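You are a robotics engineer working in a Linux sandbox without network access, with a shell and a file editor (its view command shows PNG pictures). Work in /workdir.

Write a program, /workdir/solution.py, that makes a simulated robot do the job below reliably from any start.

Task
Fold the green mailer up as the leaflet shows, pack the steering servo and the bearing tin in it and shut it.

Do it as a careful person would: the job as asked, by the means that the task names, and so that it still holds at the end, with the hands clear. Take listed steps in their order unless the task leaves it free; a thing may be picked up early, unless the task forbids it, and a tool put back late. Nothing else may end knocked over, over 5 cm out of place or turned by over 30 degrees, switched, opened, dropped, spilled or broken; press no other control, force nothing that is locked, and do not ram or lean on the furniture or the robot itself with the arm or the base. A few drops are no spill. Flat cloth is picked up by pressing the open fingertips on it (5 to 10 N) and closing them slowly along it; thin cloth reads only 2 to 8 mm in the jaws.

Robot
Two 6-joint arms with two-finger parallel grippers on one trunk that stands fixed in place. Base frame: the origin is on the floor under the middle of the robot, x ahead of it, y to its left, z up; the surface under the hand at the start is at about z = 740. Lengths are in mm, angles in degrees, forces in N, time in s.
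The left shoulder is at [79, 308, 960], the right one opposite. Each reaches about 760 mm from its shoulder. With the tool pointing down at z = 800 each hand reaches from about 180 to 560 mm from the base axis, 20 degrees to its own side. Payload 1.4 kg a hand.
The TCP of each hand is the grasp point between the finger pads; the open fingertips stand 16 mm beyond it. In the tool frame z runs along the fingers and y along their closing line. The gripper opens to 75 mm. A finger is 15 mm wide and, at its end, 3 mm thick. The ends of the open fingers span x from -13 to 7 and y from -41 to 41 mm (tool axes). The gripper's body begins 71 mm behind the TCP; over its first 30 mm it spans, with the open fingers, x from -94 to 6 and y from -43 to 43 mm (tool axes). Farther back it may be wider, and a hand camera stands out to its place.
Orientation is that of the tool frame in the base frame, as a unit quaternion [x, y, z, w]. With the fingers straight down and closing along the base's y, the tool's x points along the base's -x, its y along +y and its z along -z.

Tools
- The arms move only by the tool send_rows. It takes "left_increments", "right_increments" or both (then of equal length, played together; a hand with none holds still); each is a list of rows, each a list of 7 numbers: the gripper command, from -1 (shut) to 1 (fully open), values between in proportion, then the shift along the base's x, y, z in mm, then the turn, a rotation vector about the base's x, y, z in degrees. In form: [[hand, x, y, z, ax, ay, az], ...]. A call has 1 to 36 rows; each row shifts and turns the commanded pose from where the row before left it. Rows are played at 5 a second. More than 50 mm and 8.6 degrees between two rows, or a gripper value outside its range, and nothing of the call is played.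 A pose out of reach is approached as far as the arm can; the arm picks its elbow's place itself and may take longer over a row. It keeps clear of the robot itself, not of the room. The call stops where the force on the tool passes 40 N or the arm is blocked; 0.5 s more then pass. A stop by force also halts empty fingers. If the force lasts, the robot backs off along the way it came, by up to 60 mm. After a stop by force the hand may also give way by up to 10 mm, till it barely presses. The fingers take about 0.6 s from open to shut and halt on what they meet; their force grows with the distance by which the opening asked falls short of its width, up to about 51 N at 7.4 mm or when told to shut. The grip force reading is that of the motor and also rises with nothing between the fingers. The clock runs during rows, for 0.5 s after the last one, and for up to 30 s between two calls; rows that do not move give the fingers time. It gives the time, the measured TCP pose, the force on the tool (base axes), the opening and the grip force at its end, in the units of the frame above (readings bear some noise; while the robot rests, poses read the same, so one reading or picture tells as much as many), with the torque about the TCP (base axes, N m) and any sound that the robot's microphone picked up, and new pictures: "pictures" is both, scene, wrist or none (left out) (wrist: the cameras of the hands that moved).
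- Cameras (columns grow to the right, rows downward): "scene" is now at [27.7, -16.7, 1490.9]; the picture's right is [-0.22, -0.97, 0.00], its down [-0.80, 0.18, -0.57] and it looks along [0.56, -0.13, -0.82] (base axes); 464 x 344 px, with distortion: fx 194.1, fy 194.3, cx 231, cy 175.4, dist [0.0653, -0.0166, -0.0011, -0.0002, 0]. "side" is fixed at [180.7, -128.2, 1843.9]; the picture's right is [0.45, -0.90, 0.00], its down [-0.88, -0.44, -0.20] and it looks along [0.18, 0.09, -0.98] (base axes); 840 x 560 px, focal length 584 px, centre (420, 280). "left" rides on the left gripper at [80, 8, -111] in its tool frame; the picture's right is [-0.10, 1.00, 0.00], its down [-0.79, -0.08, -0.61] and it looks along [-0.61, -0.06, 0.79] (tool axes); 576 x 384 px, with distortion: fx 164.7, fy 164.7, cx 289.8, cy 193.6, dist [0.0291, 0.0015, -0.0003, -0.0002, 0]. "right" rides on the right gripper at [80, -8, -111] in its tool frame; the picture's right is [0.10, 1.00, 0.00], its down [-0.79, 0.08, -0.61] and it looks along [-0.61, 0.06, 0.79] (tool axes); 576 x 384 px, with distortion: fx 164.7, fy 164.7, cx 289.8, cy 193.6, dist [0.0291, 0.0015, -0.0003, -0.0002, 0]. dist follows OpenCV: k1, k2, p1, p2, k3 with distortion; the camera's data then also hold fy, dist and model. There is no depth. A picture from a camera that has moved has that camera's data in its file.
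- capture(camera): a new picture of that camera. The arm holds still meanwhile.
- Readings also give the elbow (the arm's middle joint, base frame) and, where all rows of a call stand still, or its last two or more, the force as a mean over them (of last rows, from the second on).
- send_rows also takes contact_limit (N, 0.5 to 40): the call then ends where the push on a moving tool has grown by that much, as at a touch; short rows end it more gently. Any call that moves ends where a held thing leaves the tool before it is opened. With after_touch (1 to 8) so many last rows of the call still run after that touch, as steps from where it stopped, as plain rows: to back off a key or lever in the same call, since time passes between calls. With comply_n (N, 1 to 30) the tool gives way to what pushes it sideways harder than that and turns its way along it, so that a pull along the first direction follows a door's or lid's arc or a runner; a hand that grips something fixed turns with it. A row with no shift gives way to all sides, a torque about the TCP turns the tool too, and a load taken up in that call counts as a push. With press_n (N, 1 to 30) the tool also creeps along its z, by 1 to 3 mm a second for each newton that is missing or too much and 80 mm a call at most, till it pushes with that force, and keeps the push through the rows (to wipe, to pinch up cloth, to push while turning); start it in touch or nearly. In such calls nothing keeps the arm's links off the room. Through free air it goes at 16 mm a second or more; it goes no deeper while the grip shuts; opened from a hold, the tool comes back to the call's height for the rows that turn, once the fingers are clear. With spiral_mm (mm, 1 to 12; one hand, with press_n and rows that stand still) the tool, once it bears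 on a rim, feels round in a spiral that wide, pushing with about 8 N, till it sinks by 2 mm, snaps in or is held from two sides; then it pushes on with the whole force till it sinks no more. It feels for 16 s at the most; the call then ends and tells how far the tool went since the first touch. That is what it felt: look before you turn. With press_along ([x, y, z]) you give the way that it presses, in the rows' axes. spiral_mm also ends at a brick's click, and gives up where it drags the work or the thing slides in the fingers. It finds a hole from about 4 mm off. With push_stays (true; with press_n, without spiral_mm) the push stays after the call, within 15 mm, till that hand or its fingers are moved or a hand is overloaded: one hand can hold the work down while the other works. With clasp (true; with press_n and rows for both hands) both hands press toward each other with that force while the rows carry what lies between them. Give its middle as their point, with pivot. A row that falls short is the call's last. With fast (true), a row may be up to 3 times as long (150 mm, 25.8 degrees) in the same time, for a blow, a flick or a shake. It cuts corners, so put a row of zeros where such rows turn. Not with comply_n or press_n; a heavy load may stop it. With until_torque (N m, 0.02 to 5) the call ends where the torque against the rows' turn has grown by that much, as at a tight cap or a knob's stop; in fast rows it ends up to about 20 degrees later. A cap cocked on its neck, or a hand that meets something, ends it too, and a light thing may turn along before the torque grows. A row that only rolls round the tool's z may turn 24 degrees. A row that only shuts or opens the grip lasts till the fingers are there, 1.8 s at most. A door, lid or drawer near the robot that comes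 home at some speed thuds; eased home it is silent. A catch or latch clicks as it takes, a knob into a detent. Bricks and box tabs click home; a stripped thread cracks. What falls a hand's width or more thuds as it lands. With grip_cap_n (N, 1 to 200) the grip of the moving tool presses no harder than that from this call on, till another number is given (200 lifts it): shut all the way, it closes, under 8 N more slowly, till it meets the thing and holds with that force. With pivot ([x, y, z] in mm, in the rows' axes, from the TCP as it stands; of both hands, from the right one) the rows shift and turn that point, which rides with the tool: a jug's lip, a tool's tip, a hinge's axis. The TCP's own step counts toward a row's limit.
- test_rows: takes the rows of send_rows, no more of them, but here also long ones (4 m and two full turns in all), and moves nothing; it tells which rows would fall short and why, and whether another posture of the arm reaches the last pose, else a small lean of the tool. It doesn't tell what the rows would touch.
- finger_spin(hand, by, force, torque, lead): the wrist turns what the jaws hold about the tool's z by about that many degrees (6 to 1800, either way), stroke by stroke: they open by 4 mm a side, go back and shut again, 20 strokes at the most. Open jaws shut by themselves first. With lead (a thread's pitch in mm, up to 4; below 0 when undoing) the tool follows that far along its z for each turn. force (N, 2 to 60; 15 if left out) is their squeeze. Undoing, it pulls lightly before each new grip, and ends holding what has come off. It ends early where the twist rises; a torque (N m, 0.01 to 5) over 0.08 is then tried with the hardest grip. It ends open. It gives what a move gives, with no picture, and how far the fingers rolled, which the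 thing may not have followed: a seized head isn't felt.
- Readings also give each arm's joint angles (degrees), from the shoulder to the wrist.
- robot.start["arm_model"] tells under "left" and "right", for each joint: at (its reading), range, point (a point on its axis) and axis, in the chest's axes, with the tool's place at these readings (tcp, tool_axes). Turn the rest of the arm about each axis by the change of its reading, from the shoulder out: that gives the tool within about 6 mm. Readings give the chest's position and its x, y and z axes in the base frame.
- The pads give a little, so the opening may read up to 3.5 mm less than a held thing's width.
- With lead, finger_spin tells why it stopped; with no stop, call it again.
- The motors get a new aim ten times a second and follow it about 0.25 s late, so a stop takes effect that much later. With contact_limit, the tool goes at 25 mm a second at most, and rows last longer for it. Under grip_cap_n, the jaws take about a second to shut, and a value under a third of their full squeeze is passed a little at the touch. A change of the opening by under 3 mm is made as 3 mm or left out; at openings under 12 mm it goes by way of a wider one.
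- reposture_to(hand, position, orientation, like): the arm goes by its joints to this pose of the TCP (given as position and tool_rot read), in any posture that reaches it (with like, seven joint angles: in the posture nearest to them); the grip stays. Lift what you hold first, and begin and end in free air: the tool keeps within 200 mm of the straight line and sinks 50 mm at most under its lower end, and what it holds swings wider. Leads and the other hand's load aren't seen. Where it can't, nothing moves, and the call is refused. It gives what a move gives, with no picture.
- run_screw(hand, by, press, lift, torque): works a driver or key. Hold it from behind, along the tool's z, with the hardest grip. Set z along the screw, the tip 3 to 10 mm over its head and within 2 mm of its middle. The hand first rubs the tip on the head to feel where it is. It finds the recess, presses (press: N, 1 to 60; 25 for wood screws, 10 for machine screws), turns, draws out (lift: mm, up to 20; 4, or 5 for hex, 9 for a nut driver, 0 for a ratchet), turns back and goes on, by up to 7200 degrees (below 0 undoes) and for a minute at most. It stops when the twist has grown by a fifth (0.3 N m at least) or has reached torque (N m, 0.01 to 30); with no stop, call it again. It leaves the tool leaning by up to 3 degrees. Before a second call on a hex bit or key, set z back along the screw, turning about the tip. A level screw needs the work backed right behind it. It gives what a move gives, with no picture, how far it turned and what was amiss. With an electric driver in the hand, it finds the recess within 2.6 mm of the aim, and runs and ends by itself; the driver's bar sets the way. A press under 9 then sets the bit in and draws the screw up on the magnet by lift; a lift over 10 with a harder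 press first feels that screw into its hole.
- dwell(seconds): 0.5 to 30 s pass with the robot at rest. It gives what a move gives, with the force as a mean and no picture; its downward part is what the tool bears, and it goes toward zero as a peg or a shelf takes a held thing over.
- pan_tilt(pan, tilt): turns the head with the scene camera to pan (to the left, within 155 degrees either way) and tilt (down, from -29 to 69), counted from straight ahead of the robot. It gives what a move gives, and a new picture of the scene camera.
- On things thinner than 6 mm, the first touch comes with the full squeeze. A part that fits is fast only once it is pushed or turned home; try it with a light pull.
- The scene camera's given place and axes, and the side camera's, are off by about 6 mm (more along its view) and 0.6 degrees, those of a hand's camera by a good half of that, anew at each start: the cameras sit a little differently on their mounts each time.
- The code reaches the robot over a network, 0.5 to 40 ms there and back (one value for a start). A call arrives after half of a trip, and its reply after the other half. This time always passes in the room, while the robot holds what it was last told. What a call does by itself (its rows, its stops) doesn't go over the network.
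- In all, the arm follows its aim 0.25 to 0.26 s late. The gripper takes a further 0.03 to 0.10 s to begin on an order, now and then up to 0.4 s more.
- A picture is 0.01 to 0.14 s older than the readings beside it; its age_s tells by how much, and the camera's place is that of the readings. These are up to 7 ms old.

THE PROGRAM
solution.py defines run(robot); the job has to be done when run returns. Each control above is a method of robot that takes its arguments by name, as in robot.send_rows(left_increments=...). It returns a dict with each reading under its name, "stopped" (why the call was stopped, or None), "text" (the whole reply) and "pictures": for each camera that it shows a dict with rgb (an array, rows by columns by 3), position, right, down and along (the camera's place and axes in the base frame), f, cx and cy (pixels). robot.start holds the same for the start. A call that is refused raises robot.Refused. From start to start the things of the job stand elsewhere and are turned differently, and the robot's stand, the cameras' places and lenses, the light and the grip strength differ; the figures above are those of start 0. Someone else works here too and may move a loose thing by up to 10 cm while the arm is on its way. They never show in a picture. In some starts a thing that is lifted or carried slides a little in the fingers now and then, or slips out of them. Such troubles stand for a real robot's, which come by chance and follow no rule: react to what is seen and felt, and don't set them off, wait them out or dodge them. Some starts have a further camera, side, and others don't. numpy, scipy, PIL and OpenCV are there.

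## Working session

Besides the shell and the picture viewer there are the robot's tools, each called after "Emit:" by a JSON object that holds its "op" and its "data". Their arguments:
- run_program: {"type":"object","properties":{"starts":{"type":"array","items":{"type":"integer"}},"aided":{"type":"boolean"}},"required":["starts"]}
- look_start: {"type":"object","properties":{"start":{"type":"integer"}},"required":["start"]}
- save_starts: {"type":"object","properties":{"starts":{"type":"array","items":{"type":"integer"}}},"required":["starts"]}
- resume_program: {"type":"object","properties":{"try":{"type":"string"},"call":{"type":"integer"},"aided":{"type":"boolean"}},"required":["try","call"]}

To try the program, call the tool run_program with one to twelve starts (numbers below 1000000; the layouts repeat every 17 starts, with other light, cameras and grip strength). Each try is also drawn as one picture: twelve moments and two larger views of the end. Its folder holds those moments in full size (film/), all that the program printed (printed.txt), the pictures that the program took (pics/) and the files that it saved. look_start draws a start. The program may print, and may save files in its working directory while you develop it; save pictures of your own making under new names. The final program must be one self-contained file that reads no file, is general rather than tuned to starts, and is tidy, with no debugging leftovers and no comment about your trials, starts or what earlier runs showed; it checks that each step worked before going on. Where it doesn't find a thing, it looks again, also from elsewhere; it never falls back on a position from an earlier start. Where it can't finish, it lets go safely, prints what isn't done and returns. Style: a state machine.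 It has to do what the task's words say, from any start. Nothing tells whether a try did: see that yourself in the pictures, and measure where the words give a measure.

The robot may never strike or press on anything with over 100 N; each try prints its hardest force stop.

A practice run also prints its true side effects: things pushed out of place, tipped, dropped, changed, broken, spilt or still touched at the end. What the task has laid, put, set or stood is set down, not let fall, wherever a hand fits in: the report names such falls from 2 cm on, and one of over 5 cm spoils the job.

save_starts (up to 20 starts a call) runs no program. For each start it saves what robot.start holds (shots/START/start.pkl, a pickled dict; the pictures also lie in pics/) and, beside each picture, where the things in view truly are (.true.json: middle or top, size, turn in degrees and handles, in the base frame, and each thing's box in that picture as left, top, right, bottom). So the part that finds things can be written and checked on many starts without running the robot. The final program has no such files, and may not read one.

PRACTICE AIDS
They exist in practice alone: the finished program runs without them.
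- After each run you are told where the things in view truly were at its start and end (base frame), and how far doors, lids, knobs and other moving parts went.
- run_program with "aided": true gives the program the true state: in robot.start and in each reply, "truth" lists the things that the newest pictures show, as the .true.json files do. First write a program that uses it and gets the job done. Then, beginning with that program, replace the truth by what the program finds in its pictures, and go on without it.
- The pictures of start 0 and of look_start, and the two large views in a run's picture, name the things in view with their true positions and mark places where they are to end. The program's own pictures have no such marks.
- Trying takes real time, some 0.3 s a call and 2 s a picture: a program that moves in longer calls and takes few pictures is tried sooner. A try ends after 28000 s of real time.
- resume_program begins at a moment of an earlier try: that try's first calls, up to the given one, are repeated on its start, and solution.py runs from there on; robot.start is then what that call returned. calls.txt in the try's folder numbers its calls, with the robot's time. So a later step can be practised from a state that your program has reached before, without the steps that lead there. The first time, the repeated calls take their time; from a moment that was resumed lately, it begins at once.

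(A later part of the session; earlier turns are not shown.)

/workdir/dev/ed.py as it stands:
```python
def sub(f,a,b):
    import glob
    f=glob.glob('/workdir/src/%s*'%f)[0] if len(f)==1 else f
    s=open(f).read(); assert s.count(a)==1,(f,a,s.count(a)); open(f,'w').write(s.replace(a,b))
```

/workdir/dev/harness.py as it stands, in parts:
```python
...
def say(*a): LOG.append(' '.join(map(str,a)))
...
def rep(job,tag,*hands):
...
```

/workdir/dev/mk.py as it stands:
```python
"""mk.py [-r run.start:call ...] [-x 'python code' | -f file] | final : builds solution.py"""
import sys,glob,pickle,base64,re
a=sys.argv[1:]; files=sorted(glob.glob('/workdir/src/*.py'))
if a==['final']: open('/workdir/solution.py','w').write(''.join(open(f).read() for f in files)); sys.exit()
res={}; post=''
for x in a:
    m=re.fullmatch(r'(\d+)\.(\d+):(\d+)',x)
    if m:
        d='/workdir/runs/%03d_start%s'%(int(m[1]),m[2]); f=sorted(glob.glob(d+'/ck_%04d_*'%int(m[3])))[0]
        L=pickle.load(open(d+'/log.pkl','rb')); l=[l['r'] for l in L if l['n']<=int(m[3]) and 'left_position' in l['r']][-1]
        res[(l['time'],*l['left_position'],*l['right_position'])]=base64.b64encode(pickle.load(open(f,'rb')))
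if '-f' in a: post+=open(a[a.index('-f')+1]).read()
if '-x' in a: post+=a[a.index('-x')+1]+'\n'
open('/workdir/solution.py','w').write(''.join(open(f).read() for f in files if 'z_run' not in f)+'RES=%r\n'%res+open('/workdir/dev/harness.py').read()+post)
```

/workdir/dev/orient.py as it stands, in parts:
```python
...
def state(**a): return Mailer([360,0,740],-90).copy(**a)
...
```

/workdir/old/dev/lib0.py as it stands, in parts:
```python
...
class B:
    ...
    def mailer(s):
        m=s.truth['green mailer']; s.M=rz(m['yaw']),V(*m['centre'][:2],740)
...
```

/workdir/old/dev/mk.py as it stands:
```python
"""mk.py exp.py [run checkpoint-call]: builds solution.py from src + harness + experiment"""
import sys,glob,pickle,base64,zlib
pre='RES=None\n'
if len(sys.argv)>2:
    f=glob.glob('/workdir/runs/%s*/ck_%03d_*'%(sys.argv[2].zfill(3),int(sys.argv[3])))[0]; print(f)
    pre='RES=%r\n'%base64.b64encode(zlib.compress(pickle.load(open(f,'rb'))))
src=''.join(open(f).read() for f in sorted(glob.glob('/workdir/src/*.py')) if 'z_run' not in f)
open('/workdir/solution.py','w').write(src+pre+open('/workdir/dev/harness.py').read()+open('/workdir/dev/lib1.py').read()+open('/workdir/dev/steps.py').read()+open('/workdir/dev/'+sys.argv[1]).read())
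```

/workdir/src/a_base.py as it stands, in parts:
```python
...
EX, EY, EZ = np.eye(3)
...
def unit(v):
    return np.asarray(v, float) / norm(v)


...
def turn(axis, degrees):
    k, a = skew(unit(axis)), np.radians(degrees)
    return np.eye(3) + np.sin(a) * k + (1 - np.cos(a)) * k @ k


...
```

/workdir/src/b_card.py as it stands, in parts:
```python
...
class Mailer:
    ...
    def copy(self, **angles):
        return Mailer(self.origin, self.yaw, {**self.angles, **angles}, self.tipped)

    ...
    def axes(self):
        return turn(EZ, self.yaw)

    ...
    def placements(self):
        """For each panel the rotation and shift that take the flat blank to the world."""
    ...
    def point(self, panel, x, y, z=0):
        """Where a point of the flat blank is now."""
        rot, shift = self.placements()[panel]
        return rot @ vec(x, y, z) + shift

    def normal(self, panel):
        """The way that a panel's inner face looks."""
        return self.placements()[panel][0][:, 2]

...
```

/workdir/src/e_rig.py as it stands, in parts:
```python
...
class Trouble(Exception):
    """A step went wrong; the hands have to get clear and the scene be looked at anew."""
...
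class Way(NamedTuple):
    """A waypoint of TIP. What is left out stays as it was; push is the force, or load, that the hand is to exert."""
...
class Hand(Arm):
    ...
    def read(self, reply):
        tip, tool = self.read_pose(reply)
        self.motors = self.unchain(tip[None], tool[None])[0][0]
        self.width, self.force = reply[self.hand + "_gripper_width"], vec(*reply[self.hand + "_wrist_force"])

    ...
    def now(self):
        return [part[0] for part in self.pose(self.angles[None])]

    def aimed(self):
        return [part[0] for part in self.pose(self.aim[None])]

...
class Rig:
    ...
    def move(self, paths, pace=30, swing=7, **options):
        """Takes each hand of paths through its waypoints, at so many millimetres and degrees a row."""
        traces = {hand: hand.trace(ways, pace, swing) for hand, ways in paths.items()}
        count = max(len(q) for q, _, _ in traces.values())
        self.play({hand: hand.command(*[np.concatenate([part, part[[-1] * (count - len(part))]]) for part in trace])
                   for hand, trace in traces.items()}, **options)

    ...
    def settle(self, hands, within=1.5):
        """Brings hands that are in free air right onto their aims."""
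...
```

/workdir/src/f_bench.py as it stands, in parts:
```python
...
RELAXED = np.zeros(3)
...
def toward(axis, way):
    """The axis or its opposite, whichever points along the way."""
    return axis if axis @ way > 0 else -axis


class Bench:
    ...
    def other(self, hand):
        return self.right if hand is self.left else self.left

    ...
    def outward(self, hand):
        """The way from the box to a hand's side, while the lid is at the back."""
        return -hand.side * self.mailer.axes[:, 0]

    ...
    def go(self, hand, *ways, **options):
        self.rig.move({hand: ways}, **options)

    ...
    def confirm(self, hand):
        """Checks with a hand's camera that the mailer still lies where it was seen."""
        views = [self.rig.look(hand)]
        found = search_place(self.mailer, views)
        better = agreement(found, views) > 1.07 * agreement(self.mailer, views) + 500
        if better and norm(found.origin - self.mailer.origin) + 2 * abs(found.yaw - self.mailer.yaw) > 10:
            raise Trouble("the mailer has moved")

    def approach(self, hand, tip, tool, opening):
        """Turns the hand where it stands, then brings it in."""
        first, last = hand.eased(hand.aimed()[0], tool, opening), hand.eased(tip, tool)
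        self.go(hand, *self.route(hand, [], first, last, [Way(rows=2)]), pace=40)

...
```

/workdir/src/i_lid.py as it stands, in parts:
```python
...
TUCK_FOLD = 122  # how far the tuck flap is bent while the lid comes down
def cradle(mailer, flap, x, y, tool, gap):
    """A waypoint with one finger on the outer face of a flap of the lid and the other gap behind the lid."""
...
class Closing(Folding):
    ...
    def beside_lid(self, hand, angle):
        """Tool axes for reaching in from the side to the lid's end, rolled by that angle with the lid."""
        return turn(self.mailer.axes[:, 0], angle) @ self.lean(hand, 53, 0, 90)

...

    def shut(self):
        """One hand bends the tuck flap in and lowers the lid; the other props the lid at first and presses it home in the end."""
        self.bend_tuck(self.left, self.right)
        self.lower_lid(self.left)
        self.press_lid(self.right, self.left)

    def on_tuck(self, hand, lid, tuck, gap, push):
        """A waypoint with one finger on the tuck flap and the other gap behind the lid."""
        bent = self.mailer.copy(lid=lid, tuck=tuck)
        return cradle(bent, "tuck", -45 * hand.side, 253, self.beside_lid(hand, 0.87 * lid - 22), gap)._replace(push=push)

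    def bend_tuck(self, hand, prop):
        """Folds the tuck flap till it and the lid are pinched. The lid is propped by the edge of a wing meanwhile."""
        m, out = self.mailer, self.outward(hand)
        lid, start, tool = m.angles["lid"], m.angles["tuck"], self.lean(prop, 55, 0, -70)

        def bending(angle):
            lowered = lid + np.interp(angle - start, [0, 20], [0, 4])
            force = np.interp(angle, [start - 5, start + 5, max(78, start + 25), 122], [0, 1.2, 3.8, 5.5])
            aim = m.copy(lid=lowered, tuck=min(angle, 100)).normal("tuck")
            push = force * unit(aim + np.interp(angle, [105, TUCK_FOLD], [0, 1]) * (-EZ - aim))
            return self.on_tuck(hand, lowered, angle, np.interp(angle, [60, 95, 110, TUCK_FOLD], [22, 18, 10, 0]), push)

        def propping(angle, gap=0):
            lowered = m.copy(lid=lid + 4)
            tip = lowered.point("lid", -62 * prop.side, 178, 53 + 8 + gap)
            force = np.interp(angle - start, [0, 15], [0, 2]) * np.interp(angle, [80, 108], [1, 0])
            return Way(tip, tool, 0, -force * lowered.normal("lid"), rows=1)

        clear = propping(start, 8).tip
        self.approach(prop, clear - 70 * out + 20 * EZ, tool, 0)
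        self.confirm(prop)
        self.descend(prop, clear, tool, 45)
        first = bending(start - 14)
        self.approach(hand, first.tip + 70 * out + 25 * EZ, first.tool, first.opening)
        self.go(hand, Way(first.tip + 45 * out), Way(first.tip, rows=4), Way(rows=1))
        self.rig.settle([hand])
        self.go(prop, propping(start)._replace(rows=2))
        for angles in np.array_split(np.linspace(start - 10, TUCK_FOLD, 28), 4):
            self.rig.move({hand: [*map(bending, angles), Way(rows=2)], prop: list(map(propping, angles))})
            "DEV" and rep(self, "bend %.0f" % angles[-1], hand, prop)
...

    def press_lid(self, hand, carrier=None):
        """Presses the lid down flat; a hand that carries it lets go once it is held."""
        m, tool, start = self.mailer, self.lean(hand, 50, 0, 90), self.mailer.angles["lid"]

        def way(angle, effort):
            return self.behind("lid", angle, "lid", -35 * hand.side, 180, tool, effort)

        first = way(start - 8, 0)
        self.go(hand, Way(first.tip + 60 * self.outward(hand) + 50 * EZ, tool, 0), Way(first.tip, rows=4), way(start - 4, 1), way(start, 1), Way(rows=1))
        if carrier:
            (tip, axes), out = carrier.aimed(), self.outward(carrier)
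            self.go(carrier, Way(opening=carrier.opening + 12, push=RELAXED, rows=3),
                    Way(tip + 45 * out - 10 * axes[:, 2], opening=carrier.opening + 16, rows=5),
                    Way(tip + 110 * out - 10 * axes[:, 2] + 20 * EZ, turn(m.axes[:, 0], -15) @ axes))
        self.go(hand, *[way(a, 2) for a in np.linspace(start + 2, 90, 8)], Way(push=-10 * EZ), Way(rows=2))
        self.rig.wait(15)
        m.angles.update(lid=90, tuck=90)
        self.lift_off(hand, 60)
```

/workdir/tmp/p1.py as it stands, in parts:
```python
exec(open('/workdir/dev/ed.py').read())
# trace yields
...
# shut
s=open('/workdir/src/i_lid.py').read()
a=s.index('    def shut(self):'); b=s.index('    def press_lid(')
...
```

```bash
cd /workdir && cat > tmp/p2.py <<'E'
s=open('/workdir/src/i_lid.py').read()
a=s.index('    def shut(self):'); b=s.index('    def press_lid(')
s=s[:a]+'''    def shut(self):
        """One hand bends the tuck flap in, the other takes it over and lowers the lid, the first presses it home."""
        self.fork_tuck(self.right)
        self.pinch_tuck(self.left)
        self.lower_lid(self.left)
        self.press_lid(self.right, self.left)

    def fork_tuck(self, hand):
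        """Bends the tuck flap down with one finger on its face and the other before its edge."""
        m = self.mailer
        lid, start, x = m.angles["lid"], m.angles["tuck"], -42 * hand.side

        def way(angle, lower, force, slack):
            bent, lag = m.copy(lid=lid + lower, tuck=angle), np.interp(angle, [40, 108], [60, 66])
            tool, flap = self.beside_lid(hand, m.angles["back"] - 90 + lid + lower + angle - lag), bent.placements()["tuck"][0]
            opening = 23 * np.sin(np.radians(lag)) + 3 * np.cos(np.radians(lag)) + slack
            pad = bent.point("tuck", x, 247.5) - flap[:, 2] * 6 * abs(tool[:, 0] @ flap[:, 2])
            push = force * unit(np.interp(angle, [80, 115], [0.15, 0.3]) * m.axes[:, 1] - EZ)
            return Way(pad + toward(tool[:, 1], flap[:, 1]) * opening / 2, tool, opening, push, rows=1)

        def bending(angle):
            force = np.interp(angle, [start, start + 10, max(74, start + 20), 108], [1, 2.5, 3.4, 4.2])
            return way(angle, np.interp(angle - start, [0, 8, 60], [2, 6, 5]), force, 1.5)

        first = way(start, 0, 0, 9)
        up = toward(unit(np.cross(m.axes[:, 0], first.tool[:, 1])), EZ)
        self.approach(hand, first.tip + 35 * up + 90 * self.outward(hand), first.tool, first.opening)
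        self.confirm(hand)
        self.go(hand, Way(first.tip + 35 * up), Way(first.tip + 8 * up, rows=4), Way(rows=1))
        self.rig.settle([hand], 2.5)
        for angles in np.array_split(np.linspace(start, 108, 18), 4):
            self.go(hand, *map(bending, angles), Way(rows=2))
        felt = m.copy(lid=lid + 5, tuck=108).point("tuck", x, 247.5) + hand.now()[0] - hand.aimed()[0]
        fit = least_squares(lambda angles: m.copy(lid=angles[0], tuck=angles[1]).point("tuck", x, 247.5) - felt, [lid + 5, 108])
        m.angles["lid"], m.angles["tuck"] = fit.x
        "DEV" and say("felt", fit.x)
        if not 78 < m.angles["tuck"] < 115:
            raise Trouble("the tuck flap has slipped from the fingers")

    def on_tuck(self, hand, lid, tuck, gap, push):
        """A waypoint with one finger on the tuck flap and the other gap behind the lid."""
        bent = self.mailer.copy(lid=lid, tuck=tuck)
        return cradle(bent, "tuck", -45 * hand.side, 253, self.beside_lid(hand, 0.87 * lid - 22), gap)._replace(push=push)

    def pinch_tuck(self, hand):
        """Takes the bent flap over from the other hand, and folds it on till it and the lid are between the fingers."""
        m, helper, out = self.mailer, self.other(hand), self.outward(hand)
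        lid, start = m.angles["lid"], m.angles["tuck"]

        def way(angle):
            push = np.interp(angle, [90, 112], [4.8, 6]) * unit(np.interp(angle, [112, TUCK_FOLD], [0.28, 0]) * m.axes[:, 1] - EZ)
            return self.on_tuck(hand, lid, angle, np.interp(angle, [100, 112, TUCK_FOLD], [16, 10, 0]), push)

        first = way(start)
        up = toward(unit(np.cross(m.axes[:, 0], first.tool[:, 1])), EZ)
        self.approach(hand, first.tip + 70 * out + 45 * up, first.tool, first.opening)
        self.go(hand, Way(first.tip + 35 * up), Way(first.tip + 16 * up, rows=3), Way(rows=1))
        self.rig.settle([hand], 2.5)
        self.go(hand, Way(first.tip, rows=4), Way(push=0.5 * first.push, rows=2), Way(rows=1))
        (tip, tool), normal = helper.aimed(), m.normal("tuck")
        self.rig.move({hand: [Way(push=first.push, rows=3)],
                       helper: [Way(push=RELAXED, rows=3), Way(tip - 24 * normal, rows=3),
                                Way(tip - 45 * normal - 110 * out, turn(m.axes[:, 0], -30) @ tool)]})
        "DEV" and rep(self, "handed", hand)
        for angles in np.array_split(np.linspace(start + 3, TUCK_FOLD, 10), 2):
            self.go(hand, *map(way, angles), Way(rows=2))
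        m.angles["tuck"] = TUCK_FOLD

    def lower_lid(self, hand):
        """Carries the pinched flap and lid down till the flap is in the box."""
        m = self.mailer

        def way(lid):
            push = np.interp(lid, [3, 15, 25], [0, 1, 0]) * m.copy(lid=lid).normal("lid") - np.interp(lid, [18, 35, 55], [6, 3, 2]) * EZ
            return self.on_tuck(hand, lid, TUCK_FOLD, 0, push)

        for angles in (np.linspace(m.angles["lid"] + 3, 30, 8), np.linspace(34, 54, 6), np.linspace(57, 68, 4)):
            self.go(hand, *map(way, angles), Way(rows=2))
        m.angles["lid"] = 68

'''+s[b:]
open('/workdir/src/i_lid.py','w').write(s)
E
python3 tmp/p2.py; cat > tmp/x1.py <<'E'
TRACE=('fork_tuck','pinch_tuck','lower_lid','press_lid')
def patch(job): job.packed={t:0 for t in job.things}
STOP=lambda job: job.tries['shut',]>=1 and job.state[0] not in('inspect','recover')
E
python3 dev/mk.py 70.13:522 70.4:537 70.8:527 70.2:510 -f tmp/x1.py
```

```text
(no output)
```

Emit:
{"op": "resume_program", "data": {"try": "070_start13", "call": 522, "aided": true}}

```text
start 13: the program ran to its end; ended at 1181 s after 47 calls; force stops 0; side effects: none; picture: runs/072_start13/film.png
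truly, at the start (base frame, mm): green mailer middle [279.0, 63.0, 741.0], turned -78.0 degrees; steering servo middle [380.0, 336.0, 750.0], turned -76.0 degrees; green mailer inside top [283.0, 64.0, 743.0], turned -78.0 degrees; bearing tin middle [379.0, -312.0, 748.0], turned -120.0 degrees; green mailer right wall top middle [310.0, -87.0, 741.0], turned to 0.0 degrees (shut 90.0, open 0.0); green mailer right inner wall middle [317.0, -118.0, 741.0], turned to 0.0 degrees (shut 90.0, open 0.0); green mailer right outer wall middle [304.0, -55.0, 741.0], turned to -0.0 degrees (shut 90.0, open 0.0); green mailer right back ear middle [382.0, -29.0, 741.0], turned to 0.0 degrees (shut 90.0, open 0.0); green mailer right front ear middle [221.0, -62.0, 741.0], turned to -0.0 degrees (shut 90.0, open 0.0); green mailer left outer wall middle [254.0, 181.0, 741.0], turned to -0.0 degrees (shut 90.0, open 0.0); green mailer left back ear middle [336.0, 189.0, 741.0], turned to 0.0 degrees (shut 90.0, open 0.0); green mailer left wall top middle [247.0, 213.0, 741.0], turned to 0.0 degrees (shut 90.0, open 0.0); green mailer back wall middle [361.0, 81.0, 741.0], turned to -0.0 degrees (shut 90.0, open 0.0); green mailer left inner wall middle [241.0, 245.0, 741.0], turned to 0.0 degrees (shut 90.0, open 0.0); green mailer left front ear middle [176.0, 155.0, 741.0], turned to -0.0 degrees (shut 90.0, open 0.0); green mailer right lid wing middle [462.0, -2.0, 741.0], turned to 0.0 degrees (shut 90.0, open 0.0)
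truly, at the end (base frame, mm): green mailer middle [403.0, 8.0, 741.0], turned -99.0 degrees; steering servo middle [414.0, 40.0, 753.0], turned -8.0 degrees; green mailer inside top [407.0, 8.0, 743.0], turned -99.0 degrees; bearing tin middle [401.0, -19.0, 751.0], turned -146.0 degrees; orange phase lead middle [603.0, -409.0, 750.0]; green mailer right wall top middle [390.0, -78.0, 801.0], turned to 80.9 degrees (shut 90.0, open 0.0); green mailer left wall top middle [417.0, 95.0, 801.0], turned to 85.0 degrees (shut 90.0, open 0.0); blue phase lead middle [604.0, 467.0, 750.0]; green mailer right outer wall middle [389.0, -81.0, 771.0], turned to 89.6 degrees (shut 90.0, open 0.0); green mailer left outer wall middle [418.0, 98.0, 771.0], turned to 89.5 degrees (shut 90.0, open 0.0); green mailer left inner wall middle [416.0, 91.0, 772.0], turned to 94.3 degrees (shut 90.0, open 0.0); green mailer right inner wall middle [390.0, -74.0, 773.0], turned to 98.3 degrees (shut 90.0, open 0.0); yellow phase lead middle [603.0, 557.0, 750.0]; green mailer left lid wing middle [417.0, 87.0, 777.0], turned to 89.0 degrees (shut 90.0, open 0.0); green mailer right lid wing middle [392.0, -71.0, 777.0], turned to 89.0 degrees (shut 90.0, open 0.0); second lead board middle [628.0, -409.0, 743.0], turned -90.0 degrees
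truly, parts that move: green mailer right wall top turns from 90 (shut) to 0 (open) degrees: 0 at the start, 0 to 80.9 on the way, 80.9 at the end; green mailer right inner wall turns from 90 (shut) to 0 (open) degrees: 0 at the start, 0 to 98.3 on the way, 98.3 at the end; green mailer right outer wall turns from 90 (shut) to 0 (open) degrees: -0 at the start, -0 to 89.6 on the way, 89.6 at the end; green mailer right back ear turns from 90 (shut) to 0 (open) degrees: 0 at the start, 0 to 0 on the way, 0 at the end; green mailer right front ear turns from 90 (shut) to 0 (open) degrees: -0 at the start, -0 to -0 on the way, -0 at the end; green mailer left outer wall turns from 90 (shut) to 0 (open) degrees: -0 at the start, -0 to 89.6 on the way, 89.5 at the end; green mailer left back ear turns from 90 (shut) to 0 (open) degrees: 0 at the start, 0 to 0 on the way, 0 at the end; green mailer left wall top turns from 90 (shut) to 0 (open) degrees: 0 at the start, 0 to 85 on the way, 85 at the end
569 END done
```

```bash
cd /workdir; cat runs/072_start13/log.txt | cut -c1-220
```

```text
522 shut
      526 fork_tuck:21  R(41,26,203) e(-1,2,-1) r(-0,0,-0) F(0,6,0) w31 (400,0) -91 t0
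      530 fork_tuck:24  R(42,5,185) e(-0,1,2) r(0,1,0) F(1,4,3) w24 lid=7 tuck=52 (400,0) -90 t0
      532 fork_tuck:24  R(42,3,174) e(-0,3,5) r(1,1,-0) F(-1,3,4) w23 tuck=68 (400,0) -90 t0
      534 fork_tuck:24  R(42,5,167) e(-0,5,9) r(2,1,0) F(1,2,4) w23 tuck=75 (400,0) -90 t0
      536 fork_tuck:24  R(41,8,153) e(-1,4,6) r(1,1,0) F(2,-1,6) w23 tuck=100 (400,0) -90 t1
felt [  5.6 100.5]
      539 pinch_tuck:12  L(-45,43,164) e(0,-1,-3) r(-1,0,-0) F(-0,8,-0) w59 (401,0) -90 t0
      543 pinch_tuck:14  L(-46,39,153) e(-1,-0,1) r(0,-0,0) F(-0,2,2) w59 tuck=102 (401,0) -90 t0
      545 handed  L(-46,38,153) e(-1,-1,1) r(-0,0,0) F(0,-0,3) w59 tuck=100 (401,-1) -90 t0
      547 pinch_tuck:21  L(-46,34,139) e(-1,-4,-6) r(-1,0,0) F(-0,-6,4) w54 lid=11 tuck=117 (401,-1) -90 t0
      549 pinch_tuck:21  L(-46,28,134) e(-1,-6,-8) r(-2,1,-0) F(1,2,3) w39 tuck=127 (401,-1) -90 t0
      551 lower_lid:9  L(-47,0,120) e(-2,-3,-4) r(-1,0,0) F(1,6,3) w39 back=91 lid=30 (400,1) -89 t0
      553 lower_lid:9  L(-46,-18,99) e(-1,-1,2) r(-0,0,-0) F(-1,2,3) w39 lid=50 wR=88 (400,0) -89 t0
      555 lower_lid:9  L(-45,-24,80) e(0,-1,2) r(0,-0,-1) F(-1,1,5) w40 lid=65 tuck=123 wL=88 (402,-1) -90 t0
      557 press_lid:8  R(36,-3,94) e(1,1,1) r(0,0,-0) F(1,1,2) w0 (402,-1) -90 t0
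      559 press_lid:11  L(-168,-12,106) e(-5,15,3) r(3,1,1) F(-0,0,-2) w56 lid=64 tuck=105 (403,8) -99 t0
      561 press_lid:14  R(36,-11,65) e(1,0,-2) r(0,0,-0) F(1,-1,10) w0 lid=91 tuck=88 (403,8) -99 t0
     (404,8) -99 e(1,-0) -0.0 
  !! 569 The mailer is folded, packed and shut.
569 END done
```

```bash
cd /workdir
cat > tmp/p3.py <<'E'
exec(open('/workdir/dev/ed.py').read())
sub('i','''        "DEV" and say("felt", fit.x)
''','')
sub('i','''        "DEV" and rep(self, "handed", hand)
''','')
sub('i','''        m.angles["tuck"] = TUCK_FOLD

''','''        if hand.width > hand.opening + 7:
            raise Trouble("the tuck flap isn't pinched by its face")
        m.angles["tuck"] = TUCK_FOLD

''')
E
python3 tmp/p3.py; python3 dev/mk.py -x "TRACE=('fork_tuck','pinch_tuck','lower_lid','press_lid')
STOP=lambda job: job.tries['recover',]>=5 or (job.tries['shut',]>=1 and job.state[0] not in('inspect','recover','press_lid'))"
```

```text
(no output)
```

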